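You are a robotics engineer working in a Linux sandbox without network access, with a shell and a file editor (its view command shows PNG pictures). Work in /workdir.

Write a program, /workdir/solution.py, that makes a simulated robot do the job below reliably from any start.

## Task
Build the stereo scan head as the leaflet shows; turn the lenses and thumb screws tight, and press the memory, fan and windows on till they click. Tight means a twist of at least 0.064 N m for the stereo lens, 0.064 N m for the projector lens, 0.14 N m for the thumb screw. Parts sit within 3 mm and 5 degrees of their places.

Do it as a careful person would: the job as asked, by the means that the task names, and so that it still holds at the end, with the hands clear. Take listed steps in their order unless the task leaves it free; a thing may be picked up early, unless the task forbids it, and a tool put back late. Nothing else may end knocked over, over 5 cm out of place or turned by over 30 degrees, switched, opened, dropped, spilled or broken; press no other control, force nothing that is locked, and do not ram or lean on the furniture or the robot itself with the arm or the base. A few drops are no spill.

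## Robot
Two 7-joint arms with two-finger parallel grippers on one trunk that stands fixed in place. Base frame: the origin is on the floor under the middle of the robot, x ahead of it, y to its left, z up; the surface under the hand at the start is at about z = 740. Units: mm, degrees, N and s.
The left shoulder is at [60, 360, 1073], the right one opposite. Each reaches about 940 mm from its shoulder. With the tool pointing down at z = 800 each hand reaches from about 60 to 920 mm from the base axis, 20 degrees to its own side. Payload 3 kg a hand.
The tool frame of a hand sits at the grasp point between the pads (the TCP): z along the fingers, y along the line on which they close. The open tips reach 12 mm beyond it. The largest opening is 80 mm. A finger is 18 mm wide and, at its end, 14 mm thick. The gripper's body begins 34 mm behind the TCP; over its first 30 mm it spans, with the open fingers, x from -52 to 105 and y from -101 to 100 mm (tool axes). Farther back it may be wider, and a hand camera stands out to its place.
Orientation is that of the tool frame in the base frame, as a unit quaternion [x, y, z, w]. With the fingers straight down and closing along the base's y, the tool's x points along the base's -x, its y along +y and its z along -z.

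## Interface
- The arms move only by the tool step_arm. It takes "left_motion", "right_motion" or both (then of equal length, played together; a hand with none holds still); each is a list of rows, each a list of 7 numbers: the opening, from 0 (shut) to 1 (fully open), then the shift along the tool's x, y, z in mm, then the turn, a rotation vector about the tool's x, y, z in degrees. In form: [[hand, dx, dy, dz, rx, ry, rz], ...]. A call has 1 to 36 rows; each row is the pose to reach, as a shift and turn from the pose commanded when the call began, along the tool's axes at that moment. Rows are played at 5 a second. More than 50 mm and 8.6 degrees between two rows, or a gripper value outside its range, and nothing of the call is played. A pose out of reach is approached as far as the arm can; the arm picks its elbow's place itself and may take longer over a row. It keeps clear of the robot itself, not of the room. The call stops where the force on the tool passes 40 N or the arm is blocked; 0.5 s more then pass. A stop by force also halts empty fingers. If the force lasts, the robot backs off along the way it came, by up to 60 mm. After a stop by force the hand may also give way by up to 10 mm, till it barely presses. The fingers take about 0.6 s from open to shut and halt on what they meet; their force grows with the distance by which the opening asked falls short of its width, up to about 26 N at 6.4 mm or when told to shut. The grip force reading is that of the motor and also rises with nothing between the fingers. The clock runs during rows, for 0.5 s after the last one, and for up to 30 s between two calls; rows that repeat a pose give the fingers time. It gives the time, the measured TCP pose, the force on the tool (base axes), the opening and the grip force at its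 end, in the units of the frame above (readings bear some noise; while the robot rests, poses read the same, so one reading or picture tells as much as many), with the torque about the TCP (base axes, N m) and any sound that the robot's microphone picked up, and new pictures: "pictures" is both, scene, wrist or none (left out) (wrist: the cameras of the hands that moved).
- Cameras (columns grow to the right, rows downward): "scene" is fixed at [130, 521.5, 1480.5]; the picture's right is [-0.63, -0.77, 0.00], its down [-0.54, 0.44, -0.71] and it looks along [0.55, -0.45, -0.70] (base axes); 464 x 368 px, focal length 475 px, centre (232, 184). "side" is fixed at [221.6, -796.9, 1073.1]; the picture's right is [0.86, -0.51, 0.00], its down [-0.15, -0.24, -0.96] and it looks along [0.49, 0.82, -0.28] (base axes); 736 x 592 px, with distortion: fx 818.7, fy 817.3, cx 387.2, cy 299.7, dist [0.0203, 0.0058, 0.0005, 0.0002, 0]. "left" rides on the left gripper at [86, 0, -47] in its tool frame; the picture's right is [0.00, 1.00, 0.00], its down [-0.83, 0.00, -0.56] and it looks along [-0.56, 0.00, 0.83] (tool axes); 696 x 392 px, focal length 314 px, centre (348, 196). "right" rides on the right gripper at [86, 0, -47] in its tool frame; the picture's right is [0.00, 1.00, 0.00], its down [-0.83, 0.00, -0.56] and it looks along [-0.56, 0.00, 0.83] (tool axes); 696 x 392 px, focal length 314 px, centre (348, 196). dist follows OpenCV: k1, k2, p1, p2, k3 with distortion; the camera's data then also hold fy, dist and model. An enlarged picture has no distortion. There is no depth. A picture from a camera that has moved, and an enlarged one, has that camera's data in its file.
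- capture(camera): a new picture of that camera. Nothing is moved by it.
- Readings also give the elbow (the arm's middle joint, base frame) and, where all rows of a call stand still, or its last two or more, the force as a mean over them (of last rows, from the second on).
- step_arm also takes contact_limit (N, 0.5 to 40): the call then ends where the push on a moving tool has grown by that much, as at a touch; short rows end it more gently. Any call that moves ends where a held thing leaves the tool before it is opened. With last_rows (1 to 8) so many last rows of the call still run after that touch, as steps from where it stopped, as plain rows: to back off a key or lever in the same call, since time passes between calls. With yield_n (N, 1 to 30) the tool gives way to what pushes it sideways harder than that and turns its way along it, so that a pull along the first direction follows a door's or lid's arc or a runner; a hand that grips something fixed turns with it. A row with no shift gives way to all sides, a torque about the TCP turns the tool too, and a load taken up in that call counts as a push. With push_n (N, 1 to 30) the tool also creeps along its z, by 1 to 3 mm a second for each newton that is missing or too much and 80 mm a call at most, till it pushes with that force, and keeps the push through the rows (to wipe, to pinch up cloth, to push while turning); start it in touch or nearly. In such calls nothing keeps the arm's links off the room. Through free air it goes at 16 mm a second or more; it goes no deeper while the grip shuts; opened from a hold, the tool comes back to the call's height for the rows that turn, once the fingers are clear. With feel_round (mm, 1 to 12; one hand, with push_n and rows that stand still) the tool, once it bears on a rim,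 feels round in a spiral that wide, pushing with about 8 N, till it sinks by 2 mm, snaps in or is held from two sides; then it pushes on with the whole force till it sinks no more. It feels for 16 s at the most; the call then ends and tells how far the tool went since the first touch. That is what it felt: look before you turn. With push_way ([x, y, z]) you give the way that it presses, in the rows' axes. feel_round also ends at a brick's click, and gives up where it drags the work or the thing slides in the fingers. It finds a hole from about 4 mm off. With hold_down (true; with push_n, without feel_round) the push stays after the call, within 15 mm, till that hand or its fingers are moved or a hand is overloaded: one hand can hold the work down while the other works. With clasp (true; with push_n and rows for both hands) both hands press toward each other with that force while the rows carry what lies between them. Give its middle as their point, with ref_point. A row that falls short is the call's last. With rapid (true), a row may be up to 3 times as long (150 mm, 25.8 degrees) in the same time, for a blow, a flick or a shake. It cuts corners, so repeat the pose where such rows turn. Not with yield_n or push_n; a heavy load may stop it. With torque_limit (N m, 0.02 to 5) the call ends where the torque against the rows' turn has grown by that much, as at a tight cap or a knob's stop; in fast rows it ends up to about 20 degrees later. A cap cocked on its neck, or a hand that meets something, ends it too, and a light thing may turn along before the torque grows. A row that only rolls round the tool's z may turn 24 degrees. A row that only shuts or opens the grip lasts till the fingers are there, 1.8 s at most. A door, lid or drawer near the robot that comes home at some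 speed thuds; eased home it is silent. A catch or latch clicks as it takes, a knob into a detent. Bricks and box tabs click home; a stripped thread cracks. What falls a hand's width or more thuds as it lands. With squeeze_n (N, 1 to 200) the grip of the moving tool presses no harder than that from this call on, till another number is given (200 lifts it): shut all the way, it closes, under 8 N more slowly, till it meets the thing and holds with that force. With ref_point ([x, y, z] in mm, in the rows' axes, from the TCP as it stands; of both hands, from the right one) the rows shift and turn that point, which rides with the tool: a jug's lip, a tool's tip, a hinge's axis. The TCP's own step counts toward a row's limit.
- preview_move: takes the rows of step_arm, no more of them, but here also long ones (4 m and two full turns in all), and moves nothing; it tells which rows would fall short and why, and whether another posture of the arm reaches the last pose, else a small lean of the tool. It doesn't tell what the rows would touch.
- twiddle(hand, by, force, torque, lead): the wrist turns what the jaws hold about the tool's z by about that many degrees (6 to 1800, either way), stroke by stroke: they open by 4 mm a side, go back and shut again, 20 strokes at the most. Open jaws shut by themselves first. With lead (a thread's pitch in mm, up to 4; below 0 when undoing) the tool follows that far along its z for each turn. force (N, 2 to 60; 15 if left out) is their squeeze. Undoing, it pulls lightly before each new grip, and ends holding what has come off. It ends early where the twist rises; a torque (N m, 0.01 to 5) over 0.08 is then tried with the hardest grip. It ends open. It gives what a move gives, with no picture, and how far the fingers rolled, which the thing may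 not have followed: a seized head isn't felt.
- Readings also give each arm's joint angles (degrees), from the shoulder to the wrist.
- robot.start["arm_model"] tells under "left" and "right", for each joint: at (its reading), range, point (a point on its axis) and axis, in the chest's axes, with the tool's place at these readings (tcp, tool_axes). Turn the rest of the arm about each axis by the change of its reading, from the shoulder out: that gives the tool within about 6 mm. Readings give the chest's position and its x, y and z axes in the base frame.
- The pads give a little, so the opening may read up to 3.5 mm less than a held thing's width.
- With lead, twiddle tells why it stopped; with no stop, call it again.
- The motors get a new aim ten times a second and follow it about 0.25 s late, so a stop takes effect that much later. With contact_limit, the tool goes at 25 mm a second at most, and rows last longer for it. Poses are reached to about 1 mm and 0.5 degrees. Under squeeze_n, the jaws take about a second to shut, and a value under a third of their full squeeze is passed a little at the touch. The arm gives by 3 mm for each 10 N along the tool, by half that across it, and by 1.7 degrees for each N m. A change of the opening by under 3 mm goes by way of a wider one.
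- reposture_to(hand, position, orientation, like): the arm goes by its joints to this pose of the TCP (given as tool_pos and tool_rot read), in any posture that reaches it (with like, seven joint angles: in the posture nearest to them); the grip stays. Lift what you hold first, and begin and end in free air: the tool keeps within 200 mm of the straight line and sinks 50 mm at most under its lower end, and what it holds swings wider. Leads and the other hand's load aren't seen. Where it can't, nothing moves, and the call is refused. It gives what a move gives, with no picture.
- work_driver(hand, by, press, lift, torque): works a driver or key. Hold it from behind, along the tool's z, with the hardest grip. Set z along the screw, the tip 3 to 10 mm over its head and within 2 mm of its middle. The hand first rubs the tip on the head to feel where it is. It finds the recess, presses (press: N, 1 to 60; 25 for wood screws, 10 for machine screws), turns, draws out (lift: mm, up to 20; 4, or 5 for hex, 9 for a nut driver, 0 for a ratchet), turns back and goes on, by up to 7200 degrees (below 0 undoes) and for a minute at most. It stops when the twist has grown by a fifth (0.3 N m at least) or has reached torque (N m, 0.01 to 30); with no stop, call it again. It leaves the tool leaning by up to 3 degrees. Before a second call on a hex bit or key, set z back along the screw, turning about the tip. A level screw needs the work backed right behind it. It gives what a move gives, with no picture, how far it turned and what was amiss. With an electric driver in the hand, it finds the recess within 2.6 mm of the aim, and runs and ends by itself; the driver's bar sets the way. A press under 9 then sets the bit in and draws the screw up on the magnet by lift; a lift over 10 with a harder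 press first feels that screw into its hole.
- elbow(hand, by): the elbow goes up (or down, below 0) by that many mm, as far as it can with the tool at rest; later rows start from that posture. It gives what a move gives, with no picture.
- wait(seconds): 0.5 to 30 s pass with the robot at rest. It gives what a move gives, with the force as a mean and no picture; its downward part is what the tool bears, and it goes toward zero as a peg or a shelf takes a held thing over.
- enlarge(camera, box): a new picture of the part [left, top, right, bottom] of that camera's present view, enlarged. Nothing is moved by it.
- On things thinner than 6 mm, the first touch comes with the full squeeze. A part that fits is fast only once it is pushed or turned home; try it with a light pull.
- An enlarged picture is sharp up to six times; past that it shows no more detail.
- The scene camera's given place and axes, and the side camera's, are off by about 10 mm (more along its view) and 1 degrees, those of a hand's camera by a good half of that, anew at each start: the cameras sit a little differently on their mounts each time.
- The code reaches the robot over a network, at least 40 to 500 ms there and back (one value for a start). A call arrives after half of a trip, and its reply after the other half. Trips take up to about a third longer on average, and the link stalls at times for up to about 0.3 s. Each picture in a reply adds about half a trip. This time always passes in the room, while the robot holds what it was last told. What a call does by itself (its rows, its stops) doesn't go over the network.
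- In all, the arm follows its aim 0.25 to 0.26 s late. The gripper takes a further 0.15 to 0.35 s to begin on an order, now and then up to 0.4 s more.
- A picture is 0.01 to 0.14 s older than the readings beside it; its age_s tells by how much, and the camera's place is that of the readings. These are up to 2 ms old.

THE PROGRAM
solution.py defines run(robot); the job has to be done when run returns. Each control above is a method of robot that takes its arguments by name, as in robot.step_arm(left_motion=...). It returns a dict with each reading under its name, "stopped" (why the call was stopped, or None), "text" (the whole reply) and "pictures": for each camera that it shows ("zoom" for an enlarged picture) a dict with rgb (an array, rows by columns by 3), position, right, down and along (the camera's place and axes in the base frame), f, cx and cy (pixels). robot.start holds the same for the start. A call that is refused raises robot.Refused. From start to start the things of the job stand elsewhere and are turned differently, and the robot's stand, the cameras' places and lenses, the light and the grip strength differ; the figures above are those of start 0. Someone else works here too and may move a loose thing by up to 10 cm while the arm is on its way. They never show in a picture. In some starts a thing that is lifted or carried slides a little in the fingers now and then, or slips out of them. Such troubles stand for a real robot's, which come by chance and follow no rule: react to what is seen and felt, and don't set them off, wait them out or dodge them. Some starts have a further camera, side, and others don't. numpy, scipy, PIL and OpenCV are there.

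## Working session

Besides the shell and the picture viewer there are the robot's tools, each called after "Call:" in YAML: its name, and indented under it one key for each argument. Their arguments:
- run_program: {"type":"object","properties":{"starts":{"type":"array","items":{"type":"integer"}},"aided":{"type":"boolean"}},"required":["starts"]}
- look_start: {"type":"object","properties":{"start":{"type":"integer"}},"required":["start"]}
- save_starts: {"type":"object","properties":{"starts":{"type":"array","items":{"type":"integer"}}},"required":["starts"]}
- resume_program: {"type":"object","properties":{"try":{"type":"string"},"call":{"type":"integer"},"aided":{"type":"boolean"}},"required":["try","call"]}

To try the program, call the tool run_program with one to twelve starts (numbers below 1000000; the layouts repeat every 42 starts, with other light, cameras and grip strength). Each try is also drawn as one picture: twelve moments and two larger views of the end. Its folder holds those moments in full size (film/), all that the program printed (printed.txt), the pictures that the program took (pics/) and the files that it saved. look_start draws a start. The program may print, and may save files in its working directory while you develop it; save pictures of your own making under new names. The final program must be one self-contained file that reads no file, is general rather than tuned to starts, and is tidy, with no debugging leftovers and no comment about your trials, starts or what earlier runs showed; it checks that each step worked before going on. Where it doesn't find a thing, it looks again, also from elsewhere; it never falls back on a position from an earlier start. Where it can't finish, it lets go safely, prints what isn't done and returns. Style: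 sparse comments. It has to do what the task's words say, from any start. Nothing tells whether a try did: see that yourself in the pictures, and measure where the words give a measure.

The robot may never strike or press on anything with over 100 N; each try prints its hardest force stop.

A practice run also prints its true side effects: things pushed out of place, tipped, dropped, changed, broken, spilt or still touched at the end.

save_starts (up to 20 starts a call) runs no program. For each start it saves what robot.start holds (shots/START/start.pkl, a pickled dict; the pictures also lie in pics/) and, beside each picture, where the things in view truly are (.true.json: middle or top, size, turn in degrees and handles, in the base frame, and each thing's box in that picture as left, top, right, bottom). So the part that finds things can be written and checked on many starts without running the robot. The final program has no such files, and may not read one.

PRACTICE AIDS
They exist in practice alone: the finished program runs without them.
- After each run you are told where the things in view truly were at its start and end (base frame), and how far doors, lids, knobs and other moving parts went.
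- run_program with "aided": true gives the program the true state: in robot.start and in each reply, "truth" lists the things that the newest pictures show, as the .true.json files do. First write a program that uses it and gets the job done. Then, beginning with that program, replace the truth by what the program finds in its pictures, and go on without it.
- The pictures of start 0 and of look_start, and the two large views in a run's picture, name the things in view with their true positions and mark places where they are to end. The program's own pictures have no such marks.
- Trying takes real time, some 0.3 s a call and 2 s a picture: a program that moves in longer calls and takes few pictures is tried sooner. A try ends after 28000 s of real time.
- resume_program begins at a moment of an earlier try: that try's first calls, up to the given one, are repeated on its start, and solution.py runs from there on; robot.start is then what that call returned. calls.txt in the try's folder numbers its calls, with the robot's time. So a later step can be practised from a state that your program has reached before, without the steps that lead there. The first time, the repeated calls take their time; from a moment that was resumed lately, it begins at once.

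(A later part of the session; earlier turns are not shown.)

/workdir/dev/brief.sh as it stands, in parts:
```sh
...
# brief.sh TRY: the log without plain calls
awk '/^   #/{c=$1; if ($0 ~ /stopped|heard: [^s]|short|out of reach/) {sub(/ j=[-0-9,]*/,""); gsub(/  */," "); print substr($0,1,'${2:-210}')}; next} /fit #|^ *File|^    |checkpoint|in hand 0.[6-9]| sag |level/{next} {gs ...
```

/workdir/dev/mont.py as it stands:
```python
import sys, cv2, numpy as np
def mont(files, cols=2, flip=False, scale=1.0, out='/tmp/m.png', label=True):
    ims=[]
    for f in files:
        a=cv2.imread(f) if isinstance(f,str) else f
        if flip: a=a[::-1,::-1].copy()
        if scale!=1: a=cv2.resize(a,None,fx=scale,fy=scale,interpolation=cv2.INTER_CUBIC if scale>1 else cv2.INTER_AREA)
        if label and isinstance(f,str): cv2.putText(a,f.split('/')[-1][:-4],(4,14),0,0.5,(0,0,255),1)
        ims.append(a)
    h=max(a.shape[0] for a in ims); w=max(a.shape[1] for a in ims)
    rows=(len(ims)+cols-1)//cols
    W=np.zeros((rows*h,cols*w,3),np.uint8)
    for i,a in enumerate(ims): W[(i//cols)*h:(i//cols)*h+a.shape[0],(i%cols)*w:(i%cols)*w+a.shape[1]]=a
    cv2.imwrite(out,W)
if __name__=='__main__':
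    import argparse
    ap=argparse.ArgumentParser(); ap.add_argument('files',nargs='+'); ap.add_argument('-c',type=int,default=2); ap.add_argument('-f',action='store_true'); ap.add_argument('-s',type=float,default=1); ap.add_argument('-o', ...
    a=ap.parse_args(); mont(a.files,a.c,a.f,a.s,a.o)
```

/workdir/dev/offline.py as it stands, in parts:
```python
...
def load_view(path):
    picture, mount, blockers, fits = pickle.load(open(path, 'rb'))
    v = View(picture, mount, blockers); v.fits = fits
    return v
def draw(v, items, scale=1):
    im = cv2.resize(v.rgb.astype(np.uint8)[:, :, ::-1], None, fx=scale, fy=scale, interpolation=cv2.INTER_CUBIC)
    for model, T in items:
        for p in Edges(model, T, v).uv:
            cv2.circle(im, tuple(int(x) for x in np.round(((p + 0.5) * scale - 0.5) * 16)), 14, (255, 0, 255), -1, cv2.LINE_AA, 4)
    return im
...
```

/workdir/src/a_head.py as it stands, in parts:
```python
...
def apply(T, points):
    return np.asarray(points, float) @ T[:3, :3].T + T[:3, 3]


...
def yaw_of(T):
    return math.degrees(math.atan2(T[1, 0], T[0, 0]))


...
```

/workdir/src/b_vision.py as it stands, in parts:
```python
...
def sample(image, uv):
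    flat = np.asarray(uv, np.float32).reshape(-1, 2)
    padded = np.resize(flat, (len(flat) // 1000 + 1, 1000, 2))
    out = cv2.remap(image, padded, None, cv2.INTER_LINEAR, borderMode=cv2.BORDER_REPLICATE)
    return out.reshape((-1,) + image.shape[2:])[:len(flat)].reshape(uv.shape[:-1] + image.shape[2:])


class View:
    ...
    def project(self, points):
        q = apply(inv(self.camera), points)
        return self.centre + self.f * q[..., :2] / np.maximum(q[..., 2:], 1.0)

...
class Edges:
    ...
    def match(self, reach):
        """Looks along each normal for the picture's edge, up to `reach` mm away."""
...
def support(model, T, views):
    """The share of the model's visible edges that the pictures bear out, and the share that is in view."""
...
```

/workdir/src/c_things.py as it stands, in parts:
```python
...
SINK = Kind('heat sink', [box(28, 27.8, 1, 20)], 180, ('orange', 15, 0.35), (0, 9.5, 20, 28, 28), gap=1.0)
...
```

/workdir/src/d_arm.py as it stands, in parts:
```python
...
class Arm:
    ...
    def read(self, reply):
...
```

```bash
cd /workdir && cat > /tmp/t1.py <<'E'
exec(open('/workdir/dev/offline.py').read())
def grain(T, view, z, r):
    axis = np.linspace(-r, r, 81)
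    grid = np.stack(np.meshgrid(axis, axis, [z]), -1)[:, :, 0]
    dy, dx = np.gradient(sample(view.tone, view.project(apply(T, grid)))[..., 0])
    c = ((dx + 1j * dy) ** 2)[np.hypot(grid[..., 0], grid[..., 1]) < 0.9 * r]
    return np.angle(c.sum(), deg=True) / 2, abs(c.sum()) / abs(c).sum()
ims = []
for s in range(10, 20):
    for f in sorted(glob.glob('runs/029_start%d/v*.pkl' % s))[:30]:
        v = load_view(f)
        if v.fits[0][0] == ['SINK']:
            T = v.fits[-1][2]
            print(f, yaw_of(T), grain(T, v, 20, 12), support(SINK.model, T, [v]))
            if s == 15: ims.append(draw(v, [(SINK.model, T)]))
mont(ims, 2, scale=0.7)
E
python3 /tmp/t1.py; grep -h "LOST.*not where" -B3 -A6 runs/029_start1[038]/log.txt | grep -E "final|relay|sighting|LOST" | cut -c1-170
```

```text
runs/029_start10/v073.pkl -90.38746352626399 (np.float32(-0.14514412), np.float32(0.996259)) (np.float64(0.9207185568324757), 1.0)
runs/029_start10/v076.pkl -90.56783459603307 (np.float32(-0.41929233), np.float32(0.99313366)) (np.float64(0.9381799997634488), 0.7333333333333333)
runs/029_start10/v079.pkl -87.89278049081517 (np.float32(-0.29620662), np.float32(0.9938759)) (np.float64(0.9535694152364763), 0.7333333333333333)
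runs/029_start10/v087.pkl -87.62690385805108 (np.float32(-0.11087098), np.float32(0.9957578)) (np.float64(0.9370261783572496), 0.7664670658682635)
runs/029_start10/v124.pkl -88.16363351873943 (np.float32(0.13853207), np.float32(0.98594403)) (np.float64(0.9029943028545837), 0.7696969696969697)
runs/029_start11/v060.pkl -106.73624153096412 (np.float32(-0.19336593), np.float32(0.9922998)) (np.float64(0.9170341188548178), 1.0)
runs/029_start11/v065.pkl -106.30871662621918 (np.float32(-0.09718899), np.float32(0.98378104)) (np.float64(0.939218986456972), 0.7212121212121212)
runs/029_start11/v068.pkl -102.22915696018138 (np.float32(-0.36421263), np.float32(0.9817732)) (np.float64(0.9261593472148093), 0.7212121212121212)
runs/029_start11/v078.pkl -102.49926825278472 (np.float32(-0.09334215), np.float32(0.9927393)) (np.float64(0.8794513543219606), 0.7664670658682635)
runs/029_start11/v110.pkl -101.99250182081418 (np.float32(-0.8236472), np.float32(0.9783942)) (np.float64(0.8705674781575059), 0.7664670658682635)
runs/029_start12/v057.pkl -68.53622105947649 (np.float32(-0.16503236), np.float32(0.9443716)) (np.float64(0.8149685815576229), 1.0)
runs/029_start12/v060.pkl -68.78590484486458 (np.float32(0.35420203), np.float32(0.90661854)) (np.float64(0.752206364286941), 0.7212121212121212)
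runs/029_start12/v063.pkl -76.32104333822879 (np.float32(1.4560403), np.float32(0.85491455)) (np.float64(0.7780312024915793), 0.7212121212121212)
runs/029_start12/v074.pkl -76.03088129662058 (np.float32(-0.08361733), np.float32(0.7918191)) (np.float64(0.7626434270644683), 0.7664670658682635)
runs/029_start12/v111.pkl -75.85866915551088 (np.float32(-0.6876441), np.float32(0.98025787)) (np.float64(0.9117220463859625), 0.7710843373493976)
runs/029_start13/v056.pkl -115.01528003427816 (np.float32(-0.15935223), np.float32(0.98028314)) (np.float64(0.8753652169312641), 1.0)
runs/029_start13/v061.pkl -115.14373507788835 (np.float32(0.3809432), np.float32(0.952589)) (np.float64(0.918880117586076), 0.7212121212121212)
runs/029_start13/v064.pkl -91.11122894694844 (np.float32(-0.1405928), np.float32(0.96608067)) (np.float64(0.9462815449242848), 0.7212121212121212)
runs/029_start13/v075.pkl -90.5793592769886 (np.float32(-0.28304768), np.float32(0.9827086)) (np.float64(0.9141184821011494), 0.7664670658682635)
runs/029_start13/v108.pkl -90.73539552166145 (np.float32(-0.21522091), np.float32(0.9777563)) (np.float64(0.8745427347243828), 0.7664670658682635)
runs/029_start14/v076.pkl -108.90020975087585 (np.float32(-0.19088954), np.float32(0.99390674)) (np.float64(0.9537614657766184), 1.0)
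runs/029_start14/v080.pkl -108.7089540700433 (np.float32(0.39006358), np.float32(0.99198157)) (np.float64(0.8810134184759332), 0.7090909090909091)
runs/029_start14/v083.pkl -88.28470009441932 (np.float32(-0.39008674), np.float32(0.99304557)) (np.float64(0.9190088040133538), 0.7090909090909091)
runs/029_start14/v097.pkl -88.8834324252608 (np.float32(0.22250605), np.float32(0.9975688)) (np.float64(0.8998838239192153), 0.7619047619047619)
runs/029_start14/v140.pkl -88.26040524833196 (np.float32(-0.8524611), np.float32(0.9896003)) (np.float64(0.8119058688967784), 0.7678571428571429)
runs/029_start15/v054.pkl -76.10325470791892 (np.float32(-63.57159), np.float32(0.31081808)) (np.float64(0.008931976705158006), 1.0)
runs/029_start15/v071.pkl 11.787982400748348 (np.float32(89.87341), np.float32(0.9243963)) (np.float64(0.8142874639047227), 1.0)
runs/029_start15/v074.pkl 11.813031451622521 (np.float32(-89.54553), np.float32(0.9345725)) (np.float64(0.762909448352728), 0.7272727272727273)
runs/029_start15/v077.pkl -86.40681148349023 (np.float32(-89.405815), np.float32(0.6228169)) (np.float64(0.773992471881114), 0.7272727272727273)
runs/029_start15/v087.pkl -86.54303865564863 (np.float32(-89.48431), np.float32(0.8997413)) (np.float64(0.7909393622342815), 0.7664670658682635)
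runs/029_start15/v116.pkl -86.8725591364091 (np.float32(-89.267136), np.float32(0.9392928)) (np.float64(0.7909763856103269), 0.7664670658682635)
runs/029_start16/v057.pkl -111.24308704026659 (np.float32(-0.06525469), np.float32(0.996811)) (np.float64(0.8797864408107592), 1.0)
runs/029_start16/v062.pkl -111.20196044892968 (np.float32(-0.008278179), np.float32(0.97502714)) (np.float64(0.8794859064254139), 0.7212121212121212)
runs/029_start16/v065.pkl -93.01892742764973 (np.float32(0.012614299), np.float32(0.9813694)) (np.float64(0.9155268611782993), 0.7212121212121212)
runs/029_start16/v075.pkl -93.26989486564783 (np.float32(0.92690057), np.float32(0.9928897)) (np.float64(0.7407665625553541), 0.7664670658682635)
runs/029_start16/v110.pkl -92.98888817661988 (np.float32(-0.46924248), np.float32(0.99077463)) (np.float64(0.8875371911303478), 0.7664670658682635)
runs/029_start17/v060.pkl -62.91634954700067 (np.float32(0.00965445), np.float32(0.97609574)) (np.float64(0.8785683552478423), 1.0)
runs/029_start17/v064.pkl -62.70515369475132 (np.float32(-0.11616978), np.float32(0.9592115)) (np.float64(0.9502596155771763), 0.7151515151515152)
runs/029_start17/v067.pkl -84.42425455199715 (np.float32(-1.7834612), np.float32(0.9574718)) (np.float64(0.9065304704640765), 0.7108433734939759)
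runs/029_start17/v080.pkl -84.58249452076628 (np.float32(-0.18571004), np.float32(0.97213316)) (np.float64(0.9355790509814831), 0.7664670658682635)
runs/029_start17/v109.pkl -84.79487730270182 (np.float32(-0.5759617), np.float32(0.97997963)) (np.float64(0.9220083687502927), 0.7664670658682635)
runs/029_start18/v058.pkl -64.18811242490371 (np.float32(-0.15770805), np.float32(0.992577)) (np.float64(0.9347580675722726), 1.0)
runs/029_start18/v061.pkl -63.75280774405216 (np.float32(0.35582715), np.float32(0.97964877)) (np.float64(0.9606700830704682), 0.7212121212121212)
runs/029_start18/v064.pkl -105.43025429023162 (np.float32(-0.039698366), np.float32(0.9758443)) (np.float64(0.9302011210019717), 0.7212121212121212)
runs/029_start18/v073.pkl -105.346926898366 (np.float32(-0.2236018), np.float32(0.98841023)) (np.float64(0.7912576002296821), 0.7664670658682635)
runs/029_start18/v108.pkl -105.95373505427686 (np.float32(-0.03614949), np.float32(0.9896815)) (np.float64(0.9328811629063408), 0.7633136094674556)
runs/029_start19/v077.pkl -81.01184460801247 (np.float32(-0.07894518), np.float32(0.9879602)) (np.float64(0.9233695830262307), 1.0)
runs/029_start19/v081.pkl -81.09253078616042 (np.float32(-0.051300474), np.float32(0.99740356)) (np.float64(0.9289459007903116), 0.7041420118343196)
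runs/029_start19/v084.pkl -88.1499702810351 (np.float32(0.08180081), np.float32(0.99647117)) (np.float64(0.9224026090697477), 0.7041420118343196)
runs/029_start19/v093.pkl -87.72968431619259 (np.float32(0.29332286), np.float32(0.9982345)) (np.float64(0.8818161944620985), 0.7647058823529411)
runs/029_start19/v137.pkl -86.90650631796244 (np.float32(-0.4973295), np.float32(0.9823771)) (np.float64(0.897972019419907), 0.7664670658682635)
left camera / camera module final right 4.80 [ 0. -0. 29.] (array([-0., -0.,  0.]), 66.24518385261014) 7 30 None
LOST the camera module is not where it was
right camera / camera module final right 1.38 [ 0. -0. 25.] (array([0., 0., 0.]), 114.97381441351958) 7 30 None
LOST the camera module is not where it was
LOST the pattern projector is not where it was
```

View /tmp/m.png

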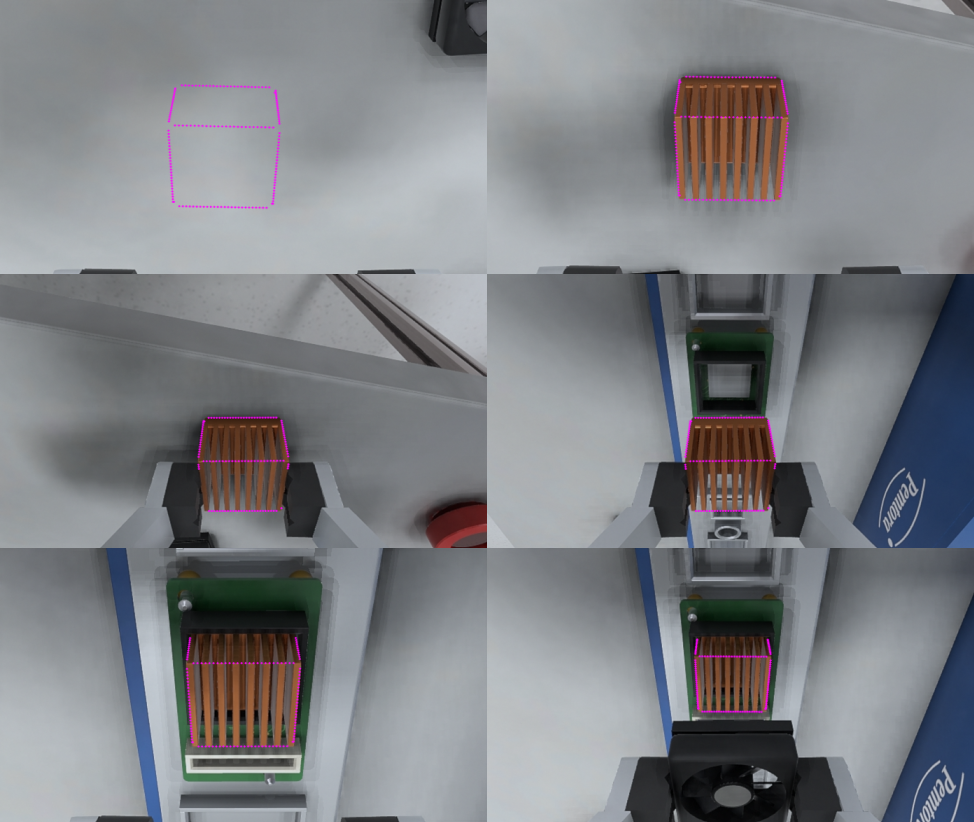

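```bash
cd /workdir && sed -n '/checkpoint right camera/,/checkpoint slide/p' runs/029_start16/log.txt | sed 's/ j=[-0-9,]*//' | cut -c1-170 | tail -32; echo; sed -n '/checkpoint texture camera/,/checkpoint cover/p' runs/029_start10/log.txt | sed 's/ j=[-0-9,]*//; s/stops so far: 1, the hardest at 40 N//' | cut -c1-170
```

```text
== checkpoint right camera call 187
slide / stripe slide final right 7.06 [-0.76  0.2  20.24] (array([-4.83,  1.29,  0.  ]), 74.99999998634159) 7 14 None
   #188 step_arm r 12  t=382 p=[ 731.9 -311.7  806.5] F=[ 0.6 -0.2  0.3] w=27.6 
      fit #189 ['SLIDE'] moved [-0.46  0.25 -0.  ] [ 0. -0. -0.] support 0.87 1.00
   #190 step_arm r 10 {'contact_limit': 8} t=385 p=[ 729.9 -311.6  760.2] F=[ 1.   0.  -0.2] w=27.6 
   #191 step_arm r 3  t=387 p=[ 729.9 -311.6  760.2] F=[0.5 0.6 0.4] w=12.8 
      fit #192 ['SLIDE'] moved [-1.64  0.58 -1.22] [-0.76 -3.02  0.  ] support 0.79 0.68
   stripes 1.86
   in hand 0.79
   #193 step_arm r 7  t=390 p=[ 729.4 -311.1  784.2] F=[-0.4 -0.2  0.4] w=12.8 
   #194 step_arm r 16  t=394 p=[689.5 -31.5 840.8] F=[ 0.2 -0.4 -1. ] w=12.8 
      fit #195 ['SLIDE'] moved [ 0.01 -0.    0.14] [ 0. -0.  0.] support 0.77 0.68
   sag -0.14 0.77
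      fit #196 ['PROJECTOR'] moved [-0.42  0.19  0.  ] [ 0.    0.   -0.74] support 0.79 0.78
   #197 step_arm r 6 {'contact_limit': 6} t=397 p=[690.1 -29.7 808.9] F=[ 0.3 -0.1  0. ] w=12.8 
   #198 step_arm r 4  t=398 p=[690.2 -29.7 808.9] F=[ 0.5  0.6 -0.8] w=12.8 
   #199 step_arm r 4  t=400 p=[690.6 -30.7 808.8] F=[-0.3 -0.5  0.1] w=12.8 
   #200 step_arm r 4  t=401 p=[690.3 -29.8 808.9] F=[ 0.2 -0.4 -0.3] w=12.8 
   #201 step_arm r 4  t=403 p=[689.7 -31.6 808.9] F=[-0.6  0.5 -0.8] w=12.8 
   #202 step_arm r 4  t=404 p=[689.3 -30.3 808.9] F=[0.6 0.1 0.3] w=12.8 
   #203 step_arm r 4  t=406 p=[689.7 -30.9 808.9] F=[ 0.4 -0.3  0.1] w=12.8 
   #204 step_arm r 4  t=407 p=[689.7 -31.  808.9] F=[ 0.5 -0.1  0.7] w=12.8 
   #205 step_arm r 4  t=408 p=[690.  -31.1 809.7] F=[-0.4  0.7  0.4] w=12.8 
   #206 step_arm r 15 {'push_n': 4, 'yield_n': 1.5} t=412 p=[689.9 -30.2 800.1] F=[-0.7 -0.5  4.6] w=12.8 
   level [-0.29 -0.21  0.4 ] [ 0.12 -0.03  0.01]
   #207 step_arm r 5 {'push_n': 1} t=414 p=[689.2 -30.8 800.2] F=[ 1.6  0.  -0.4] w=12.8 
   #208 step_arm r 3  t=415 p=[689.2 -30.8 800.2] F=[-0.2  0.3  0.7] w=21.0 
   #209 step_arm r 7  t=417 p=[690.3 -30.  845.4] F=[-0.4 -1.  -0.2] w=21.0 
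      fit #210 ['SLIDE'] moved [-0.66  0.36  0.  ] [0. 0. 0.] support 0.91 0.73
   left [-0.29 -0.55] 1.74 0.91
== checkpoint slide call 210

== checkpoint texture camera call 379
   #380 step_arm r 18  t=1194 p=[630.  117.7 926.8] F=[ 0.4 -0.5 -0.3] w=80.0 
   #382 step_arm r 8  t=1198 p=[638.7 -61.7 924. ] F=[ 0.4 -0.2  0.8] w=80.0 
      fit #383 ['CHASSIS'] moved [0.5 0.1 0. ] [ 0.   -0.   -0.19] support 0.57 0.67
relocate 0.57 [0.5 0.1] 0.55
cover / cover final left 2.97 [-1.85  0.   72.92] (array([-14.39,  -4.24,   0.  ]), -73.59155279620931) 7 58 None
   #384 step_arm r 11  t=1203 p=[ 482.  -432.2 1029.2] F=[-0.8 -0.5 -0.6] w=80.0 
   #385 step_arm l 25  t=1209 p=[808.6  16.2 858.4] F=[ 0.3 -1.3  0.1] w=72.3 
      fit #386 ['COVER'] moved [ 0.79 -0.28 -0.  ] [ 0.   -0.   -0.14] support 0.72 0.66
   #387 step_arm l 10 {'contact_limit': 8} t=1213 p=[808.1  18.1 814.2] F=[ 0.   1.1 -0.3] w=72.3 
   #388 step_arm l 4  t=1215 p=[807.4  17.3 813.4] F=[ 0.3  0.2 -0.9] w=72.3 
   #389 step_arm l 3  t=1217 p=[807.3  17.3 813.2] F=[-0.1 -0.3  0.5] w=57.9 
      fit #390 ['COVER'] moved [-4.34 -0.34 -2.2 ] [-0.27  3.54  0.23] support 0.44 0.04
   in hand 0.44
   #391 step_arm l 7  t=1220 p=[807.1  17.7 837.9] F=[-0.1 -0.3 -3. ] w=57.9 
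   #392 step_arm l 12  t=1224 p=[666.   31.  922.8] F=[ 0.   0.  -3.1] w=57.9 
      fit #393 ['COVER'] moved [ 0.03  0.   -0.5 ] [ 0. -0. -0.] support 0.23 0.09
   sag 0.50 0.23
REGRIP the cover has slid in the fingers
   #394 step_arm l 13  t=1228 p=[808.2  15.7 842.4] F=[-0.5  0.2 -4. ] w=57.9 
      fit #395 ['COVER'] moved [-0.01  0.    0.11] [ 0.  0. -0.] support 0.16 0.11
   SLID 1.29 0.16
   #396 step_arm l 7 {'contact_limit': 4} t=1232 p=[806.8  18.8 818.2] F=[ 0.3 -0.4 -3.4] w=57.9 
   #397 step_arm l 10 {'push_n': 3} t=1235 p=[806.5  19.  813.2] F=[ 0.1  0.6 -0.3] w=57.9 
   #398 step_arm l 4 {'push_n': 1} t=1236 p=[806.5  18.9 813.3] F=[ 0.4  0.8 -1.2] w=57.9 
   #399 step_arm l 3  t=1239 p=[807.1  19.  814. ] F=[-1.4 -0.2  0.1] w=68.8 
   #400 step_arm l 6  t=1241 p=[806.2  18.2 849.1] F=[-0.4 -0.5  0.3] w=68.8 
cover / cover final left 2.92 [-1.85  0.   72.92] (array([-14.38,  -4.25,   0.  ]), -73.5362795603898) 7 58 None
   #401 step_arm l 4  t=1243 p=[806.3  19.4 858.3] F=[-0.1 -0.3 -0.4] w=71.8 
      fit #402 ['COVER'] moved [0.64 0.27 0.  ] [ 0.   -0.   -0.32] support 0.74 0.66
   #403 step_arm l 10 {'contact_limit': 8} t=1247 p=[807.1  18.9 813. ] F=[-0.4  0.5  1.2] w=71.8 
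   #404 step_arm l 4  t=1249 p=[807.1  18.9 813. ] F=[ 0.1  0.1 -0.3] w=71.8 
   #405 step_arm l 4  t=1251 p=[806.5  18.4 811.6] F=[-0.4 -0.2  0.3] w=71.8 
   #406 step_arm l 4  t=1253 p=[806.7  18.5 812.8] F=[ 0.3 -0.1 -0.2] w=71.8 
   #407 step_arm l 3  t=1255 p=[806.6  18.5 812.8] F=[ 0.7 -0.5  0.7] w=58.2 
      fit #408 ['COVER'] moved [-1.64 -0.95 -0.7 ] [-0.77  1.38  0.09] support 0.48 0.03
   in hand 0.48
   #409 step_arm l 7  t=1258 p=[807.   18.5 837.7] F=[-0.9  0.3 -2.3] w=58.2 
   #410 step_arm l 12  t=1261 p=[665.4  32.1 923.1] F=[-0.8  0.3 -2.4] w=58.2 
      fit #411 ['COVER'] moved [ 0.    0.   -0.12] [ 0. -0. -0.] support 0.52 0.04
   SLID 2.22 0.52
   #412 step_arm l 12 {'contact_limit': 6} t=1267 p=[665.3  30.8 845.7] F=[ 0.1 -0.1 -3.8] w=58.2 
   #413 step_arm l 4  t=1268 p=[665.3  30.8 845.8] F=[ 0.3 -0.3 -3. ] w=58.2 
   #414 step_arm l 21 {'push_n': 4, 'yield_n': 1.5} t=1274 p=[665.9  31.1 828.9] F=[-0.3  1.   2.5] w=58.2 
   level [-0.2  -0.01 -2.12] [-0.24 -0.19 -0.02]
   #415 step_arm l 5 {'push_n': 1} t=1276 p=[665.9  31.  828.9] F=[-1.1  0.3 -2.4] w=58.2 
   #416 step_arm l 3  t=1277 p=[665.9  31.  829. ] F=[ 0.  -0.2 -0.1] w=66.0 
   #417 step_arm l 7  t=1280 p=[666.1  30.7 874.6] F=[0.  0.6 0.1] w=66.0 
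      fit #418 ['COVER'] moved [-0.21  0.29 -0.  ] [ 0.   -0.    0.09] support 0.75 0.66
   left [-0.31  0.27] 0.07 0.75
== checkpoint cover call 418
```

View /workdir/runs/029_start16/film.png

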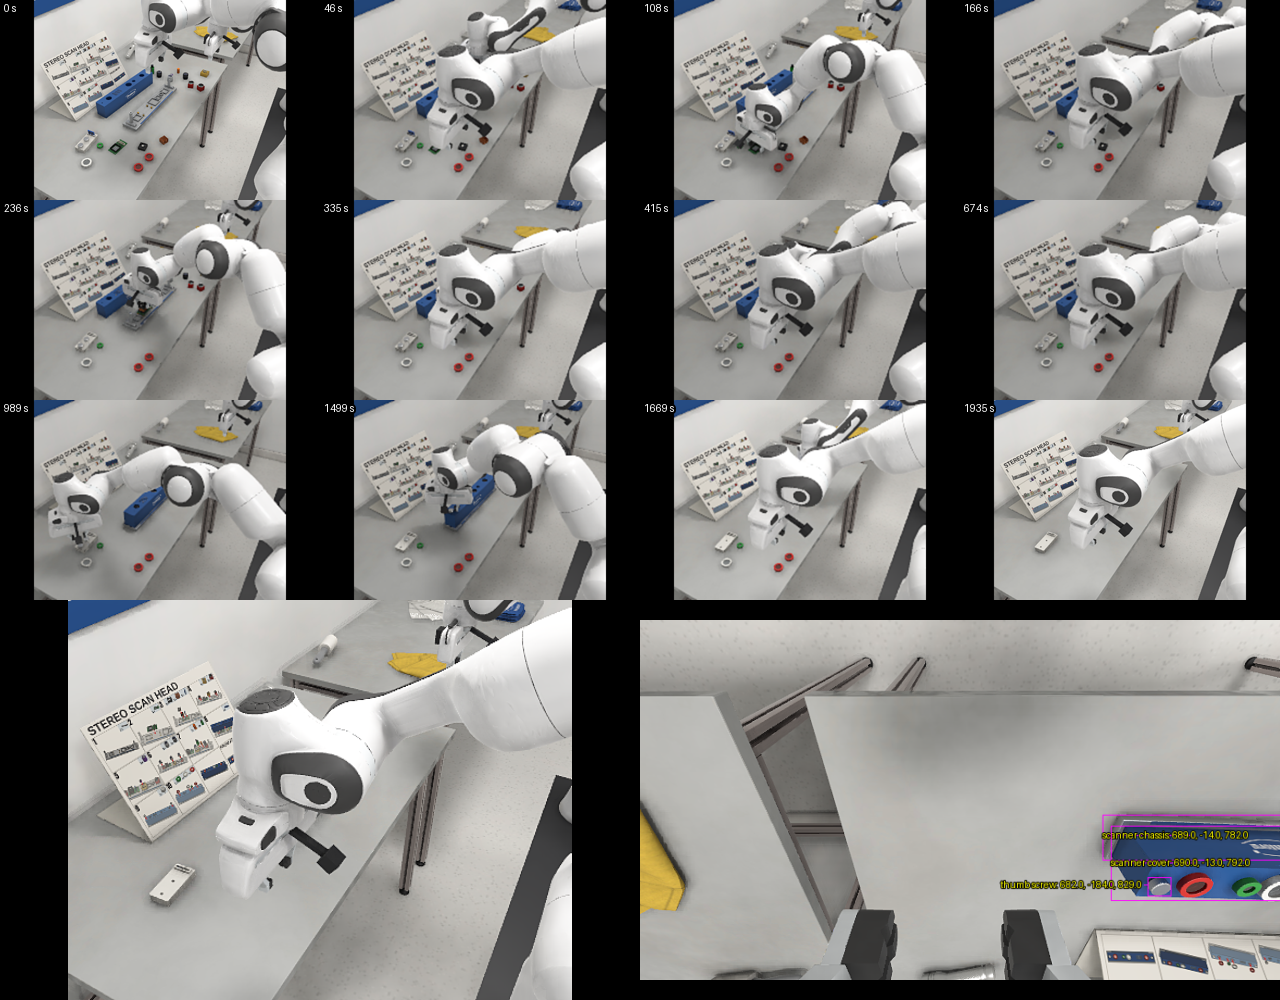

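```bash
cd /workdir && for s in 10 11 12 13 14 16 17 18; do sed -n '/checkpoint texture camera/,/checkpoint cover/p' runs/029_start$s/log.txt | grep -E "^cover|COVER|sag|SLID|level" | cut -c1-120 | sed "s/^/$s /" | tail -7; done; python3 dev/mont.py runs/029_start10/v390.jpg runs/029_start10/v393.jpg runs/029_start10/v408.jpg runs/029_start10/v411.jpg -c 2 -s 0.8
```

```text
10 cover / cover final left 2.92 [-1.85  0.   72.92] (array([-14.38,  -4.25,   0.  ]), -73.5362795603898) 7 58 None
10       fit #402 ['COVER'] moved [0.64 0.27 0.  ] [ 0.   -0.   -0.32] support 0.74 0.66
10       fit #408 ['COVER'] moved [-1.64 -0.95 -0.7 ] [-0.77  1.38  0.09] support 0.48 0.03
10       fit #411 ['COVER'] moved [ 0.    0.   -0.12] [ 0. -0. -0.] support 0.52 0.04
10    SLID 2.22 0.52
10    level [-0.2  -0.01 -2.12] [-0.24 -0.19 -0.02]
10       fit #418 ['COVER'] moved [-0.21  0.29 -0.  ] [ 0.   -0.    0.09] support 0.75 0.66
11 cover / cover final right 0.32 [ 0. -0. 71.] (array([ 0., -0.,  0.]), 84.15392034223068) 7 58 None
11       fit #347 ['COVER'] moved [-1.67  0.7   0.  ] [ 0.    0.   -0.01] support 0.76 0.44
11       fit #351 ['COVER'] moved [0.94 0.11 1.05] [-0.15  0.19  0.26] support 0.82 0.31
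11       fit #354 ['COVER'] moved [ 0.01 -0.01 -0.08] [ 0.  0. -0.] support 0.82 0.31
11    sag 0.08 0.82
11    level [-0.12  0.17  0.  ] [ 0.23  0.1  -0.26]
11       fit #361 ['COVER'] moved [0.03 0.02 0.  ] [0.   0.   0.19] support 0.83 0.42
12 cover / cover final right 0.57 [ 0. -0. 71.] (array([ 0., -0.,  0.]), 87.38431865109376) 7 58 None
12       fit #321 ['COVER'] moved [-1.27 -0.09  0.  ] [ 0.    0.   -0.01] support 0.80 0.48
12       fit #324 ['COVER'] moved [0.28 0.64 0.93] [0.69 0.54 0.13] support 0.81 0.31
12       fit #327 ['COVER'] moved [ 0.01 -0.02 -0.21] [ 0.  0. -0.] support 0.80 0.31
12    sag 0.21 0.80
12    level [ 0.01 -0.23  0.2 ] [-0.09 -0.07 -0.2 ]
12       fit #333 ['COVER'] moved [-0.19  0.11  0.  ] [0.   0.   0.16] support 0.85 0.49
13 cover / cover final right 0.51 [ 0. -0. 71.] (array([0., 0., 0.]), 102.21414213702332) 7 58 None
13       fit #403 ['COVER'] moved [-0.7  -0.32  0.  ] [-0.    0.   -0.03] support 0.86 0.46
13       fit #408 ['COVER'] moved [-0.74 -0.15  0.44] [ 0.11  0.48 -0.12] support 0.84 0.31
13       fit #411 ['COVER'] moved [0.   0.01 0.03] [-0.  0.  0.] support 0.82 0.31
13    sag -0.03 0.82
13    level [ 0.47 -0.59 -0.2 ] [0.08 0.08 0.01]
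13       fit #419 ['COVER'] moved [-0.41 -0.16  0.  ] [ 0.    0.   -0.08] support 0.89 0.47
14 cover / cover final right 2.37 [ 1.13 -0.   72.38] (array([ 9.97, -0.82,  0.  ]), 85.3066890332421) 7 58 None
14       fit #362 ['COVER'] moved [-0.6  0.3 -0. ] [-0.   -0.    0.16] support 0.84 0.67
14       fit #366 ['COVER'] moved [ 1.01 -0.03  0.51] [ 0.06  0.   -0.25] support 0.85 0.34
14       fit #369 ['COVER'] moved [0.   0.01 0.12] [-0.  0.  0.] support 0.86 0.34
14    sag -0.12 0.86
14    level [ 0.19 -0.33  0.  ] [-0.01  0.06  0.05]
14       fit #376 ['COVER'] moved [-0.23 -0.15  0.  ] [ 0.    0.   -0.15] support 0.86 0.67
16 cover / cover final right 0.38 [ 0. -0. 71.] (array([ 0., -0.,  0.]), 82.66940740351838) 7 58 None
16       fit #341 ['COVER'] moved [-0.24 -0.14  0.  ] [-0.    0.   -0.04] support 0.61 0.36
16       fit #345 ['COVER'] moved [0.97 0.27 2.22] [0.22 0.4  0.06] support 0.81 0.31
16       fit #348 ['COVER'] moved [ 0.01  0.02 -0.12] [-0.  0.  0.] support 0.81 0.31
16    sag 0.12 0.81
16    level [-0.07 -0.    0.  ] [-0.    0.16 -0.07]
16       fit #360 ['COVER'] moved [-0.07  0.15  0.  ] [-0.    0.   -0.09] support 0.67 0.37
17 cover / cover final right 0.43 [ 0. -0. 71.] (array([ 0., -0.,  0.]), 84.56671720538556) 7 58 None
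17       fit #316 ['COVER'] moved [-0.83  0.09  0.  ] [ 0.    0.   -0.05] support 0.75 0.45
17       fit #319 ['COVER'] moved [1.84 0.74 0.94] [0.65 0.1  0.13] support 0.81 0.31
17       fit #322 ['COVER'] moved [ 0.    0.   -0.01] [0. 0. 0.] support 0.83 0.31
17    sag 0.01 0.83
17    level [-0.47 -0.29  0.1 ] [-0.26 -0.23 -0.16]
17       fit #334 ['COVER'] moved [0.14 0.38 0.  ] [-0.    0.    0.12] support 0.81 0.46
18 cover / cover final right 0.42 [ 0. -0. 71.] (array([0., 0., 0.]), 101.72932651175837) 7 58 None
18       fit #413 ['COVER'] moved [0.31 0.26 0.  ] [-0.    0.   -0.65] support 0.72 0.41
18       fit #416 ['COVER'] moved [0.43 0.08 0.97] [-0.09  0.07  0.23] support 0.84 0.31
18       fit #419 ['COVER'] moved [0.   0.   0.04] [ 0.  0. -0.] support 0.83 0.31
18    sag -0.04 0.83
18    level [0.24 0.24 0.  ] [ 0.07  0.09 -0.14]
18       fit #431 ['COVER'] moved [-0.78 -0.22  0.  ] [0.   0.   0.17] support 0.80 0.40
```

View /tmp/m.png

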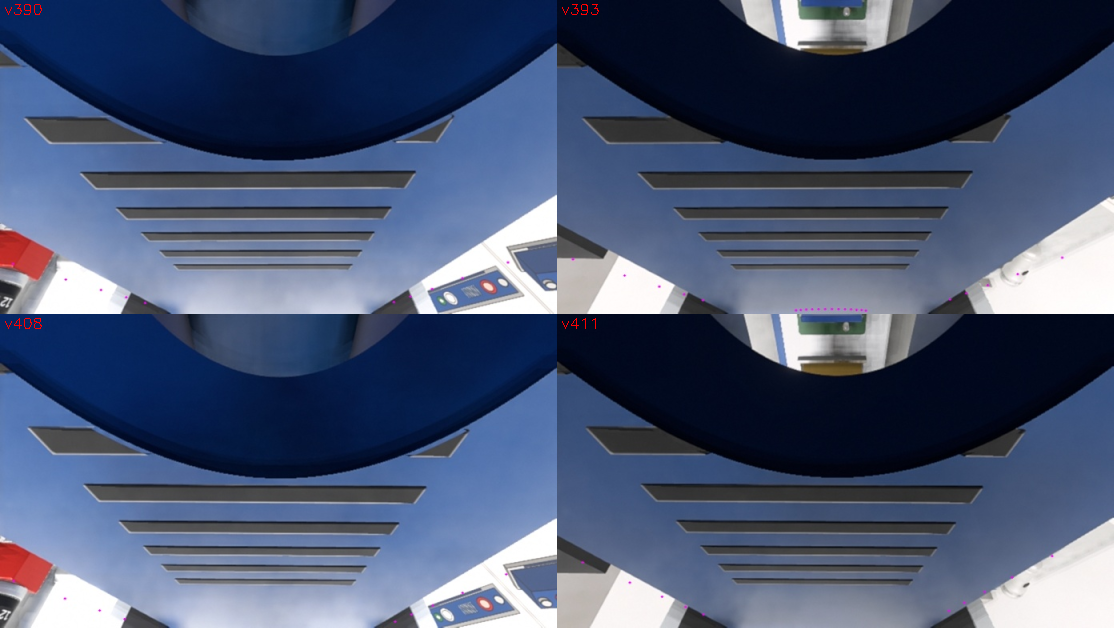

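```bash
cd /workdir && cat > dev/stats.py <<'E'
import sys, re, glob, collections, numpy as np
D = collections.defaultdict(lambda: collections.defaultdict(list))
for f in sorted(glob.glob('/workdir/runs/%s_start*/log.txt' % sys.argv[1])):
    name = None; first = False
    for l in open(f):
        m = re.match(r'(.*) / (.*) (final|relay|handover) (left|right) ([0-9.]+)', l)
        if m: name = m.group(2); first = True; D[name]['cost'].append(float(m.group(5)))
        m = re.match(r' *fit #.*support ([0-9.]+)', l)
        if m and first: D[name]['approach'].append(float(m.group(1))); first = False
        m = re.match(r' *in hand ([0-9.]+)', l)
        if m: D[name]['hand'].append(float(m.group(1)))
        m = re.match(r' *(sag|SLID) ([-0-9.]+) ([0-9.]+)', l)
        if m: D[name]['sag'].append(float(m.group(3)))
        m = re.match(r' *left \[.*\] ([0-9.]+) ([0-9.]+)', l)
        if m: D[name]['left'].append(float(m.group(2)))
        if 'feel_round' in l: D[name]['feel'].append(1)
for n, d in D.items():
    print('%-18s' % n, 'n=%2d' % len(d['cost']), 'cost max %.1f' % max(d['cost']), 'feel', len(d['feel']), *('%s %s' % (k, ' '.join('%.2f' % x for x in sorted(d[k])[:3])) + ' |' for k in ('approach', 'hand', 'sag', 'left')))
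E
python3 dev/stats.py 029; grep -h -B12 -A14 "SLID 21.16" runs/029_start11/log.txt | sed 's/ j=[-0-9,]*//' | cut -c1-170
```

```text
processor board    n=12 cost max 9.6 feel 0 approach 0.67 0.82 0.86 | hand 0.80 0.81 0.82 | sag 0.64 0.71 0.73 | left 0.81 0.82 0.83 |
heat sink          n=11 cost max 5.0 feel 0 approach 0.01 0.81 0.81 | hand 0.75 0.76 0.88 | sag 0.77 0.78 0.91 | left 0.74 0.76 0.79 |
memory module      n=10 cost max 9.6 feel 0 approach 0.62 0.82 0.84 | hand 0.88 0.89 0.90 | sag 0.85 0.86 0.86 | left 0.76 0.86 0.89 |
fan                n=10 cost max 4.4 feel 0 approach 0.60 0.79 0.85 | hand 0.77 0.83 0.83 | sag 0.70 0.73 0.74 | left 0.73 0.78 0.80 |
pattern projector  n=12 cost max 4.0 feel 0 approach 0.01 0.74 0.84 | hand 0.76 0.77 0.78 | sag 0.76 0.78 0.80 | left 0.76 0.85 0.87 |
camera module      n=27 cost max 4.8 feel 1 approach 0.01 0.02 0.66 | hand 0.84 0.87 0.88 | sag 0.79 0.80 0.86 | left 0.70 0.81 0.81 |
stripe slide       n=21 cost max 8.6 feel 0 approach 0.85 0.86 0.86 | hand 0.79 0.86 0.86 | sag 0.77 0.79 0.84 | left 0.91 0.91 0.91 |
projector lens     n=10 cost max 2.7 feel 1 approach 0.67 0.69 0.72 | hand 0.68 0.70 0.74 | sag 0.75 0.75 0.75 | left 0.76 0.79 0.84 |
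stereo lens        n=19 cost max 1.0 feel 0 approach 0.63 0.74 0.75 | hand 0.79 0.80 0.80 | sag 0.74 0.76 0.77 | left 0.35 0.53 0.54 |
drying cartridge   n= 9 cost max 2.7 feel 0 approach 0.82 0.83 0.84 | hand 0.82 0.82 0.83 | sag 0.80 0.82 0.83 | left 0.70 0.92 0.93 |
texture camera     n=10 cost max 3.0 feel 0 approach 0.82 0.83 0.85 | hand 0.89 0.90 0.90 | sag 0.68 0.77 0.87 | left 0.82 0.84 0.85 |
cover              n=18 cost max 5.7 feel 0 approach 0.61 0.72 0.72 | hand 0.44 0.48 0.81 | sag 0.16 0.23 0.52 | left 0.67 0.75 0.80 |
thumb screw        n=16 cost max 6.8 feel 1 approach 0.61 0.63 0.64 | hand 0.71 0.72 0.72 | sag 0.66 0.67 0.68 | left 0.62 0.67 0.67 |
red window         n=16 cost max 8.0 feel 0 approach 0.65 0.68 0.91 | hand 0.89 0.89 0.90 | sag 0.72 0.80 0.82 | left 0.83 0.85 0.85 |
white window       n= 8 cost max 7.2 feel 0 approach 0.71 0.92 0.94 | hand 0.85 0.87 0.90 | sag 0.64 0.73 0.74 | left 0.84 0.88 0.89 |
green window       n= 8 cost max 9.0 feel 0 approach 0.73 0.87 0.90 | hand 0.82 0.88 0.88 | sag 0.84 0.85 0.85 | left 0.89 0.90 0.90 |
      fit #292 ['TEXTURE'] moved [ 0.36  0.52 -0.  ] [ 0.    0.   -1.63] support 0.86 1.00
   #293 step_arm r 10 {'contact_limit': 8} t=822 p=[ 602.9 -249.5  780.3] F=[ 0.1 -0.3  0.3] w=35.6 
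   #294 step_arm r 4  t=824 p=[ 603.  -249.5  780.4] F=[-0.1  0.   0.5] w=35.6 
   #295 step_arm r 4  t=825 p=[ 603.  -249.7  779.3] F=[-0.1  0.6  0.5] w=35.6 
   #296 step_arm r 4  t=826 p=[ 603.  -249.7  779.3] F=[ 0.1 -0.1  0.7] w=35.6 
   #297 step_arm r 4  t=828 p=[ 603.5 -248.6  779.4] F=[ 0.8 -0.6 -0.3] w=35.6 
   #298 step_arm r 3  t=829 p=[ 603.6 -248.7  779.5] F=[0.9 0.3 1.1] w=21.4 
      fit #299 ['TEXTURE'] moved [0.22 0.24 0.16] [-0.22 -1.2   0.3 ] support 0.90 0.64
   in hand 0.90
   #300 step_arm r 7  t=831 p=[ 603.6 -248.6  804.5] F=[ 0.3  0.3 -0.9] w=12.8 
   #301 step_arm r 16  t=835 p=[672.7 -74.6 837.8] F=[0.1 0.  0.2] w=12.8 
      fit #302 ['TEXTURE'] moved [ 0.   -0.02 -0.16] [ 0. -0. -0.] support 0.68 0.76
   SLID 21.16 0.68
REGRIP the texture camera has slid in the fingers
   #303 step_arm r 18  t=840 p=[ 603.6 -248.5  831.6] F=[-0.7 -0.7 -0.6] w=12.8 
      fit #304 ['TEXTURE'] moved [ 0.01 -0.05  0.22] [ 0. -0. -0.] support 0.77 0.76
   sag -0.22 0.77
   #305 step_arm r 8 {'contact_limit': 4} t=843 p=[ 603.1 -248.4  804.1] F=[ 0.4 -0.3 -0.2] w=12.8 
   #306 step_arm r 10 {'push_n': 3} t=845 p=[ 603.1 -248.8  799.8] F=[-1.2  0.1  2.7] w=12.8 
   #307 step_arm r 4 {'push_n': 1} t=847 p=[ 603.1 -248.8  799.9] F=[0.6 0.  0.5] w=12.8 
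   #308 step_arm r 3  t=848 p=[ 603.1 -248.8  799.9] F=[0.3 0.1 0.6] w=23.6 
   #309 step_arm r 6  t=850 p=[ 602.8 -248.3  834.2] F=[ 0.5 -0.5 -0.6] w=23.6 
texture camera / texture camera final right 0.71 [ 0. -0. 40.] (array([ 0., -0.,  0.]), 78.64350600753869) 7 22 None
   #310 step_arm r 4  t=853 p=[ 602.8 -249.4  825.1] F=[-0.7  0.6 -0.6] w=35.8 
      fit #311 ['TEXTURE'] moved [ 0.58  0.04 -0.  ] [ 0.    0.   -0.35] support 0.85 1.00
   #312 step_arm r 10 {'contact_limit': 8} t=856 p=[ 603.1 -250.8  780.3] F=[ 0.4 -0.9 -1.1] w=35.8 
   #313 step_arm r 4  t=857 p=[ 603.2 -249.8  780.4] F=[-0.3  0.2 -0.9] w=35.8 
```

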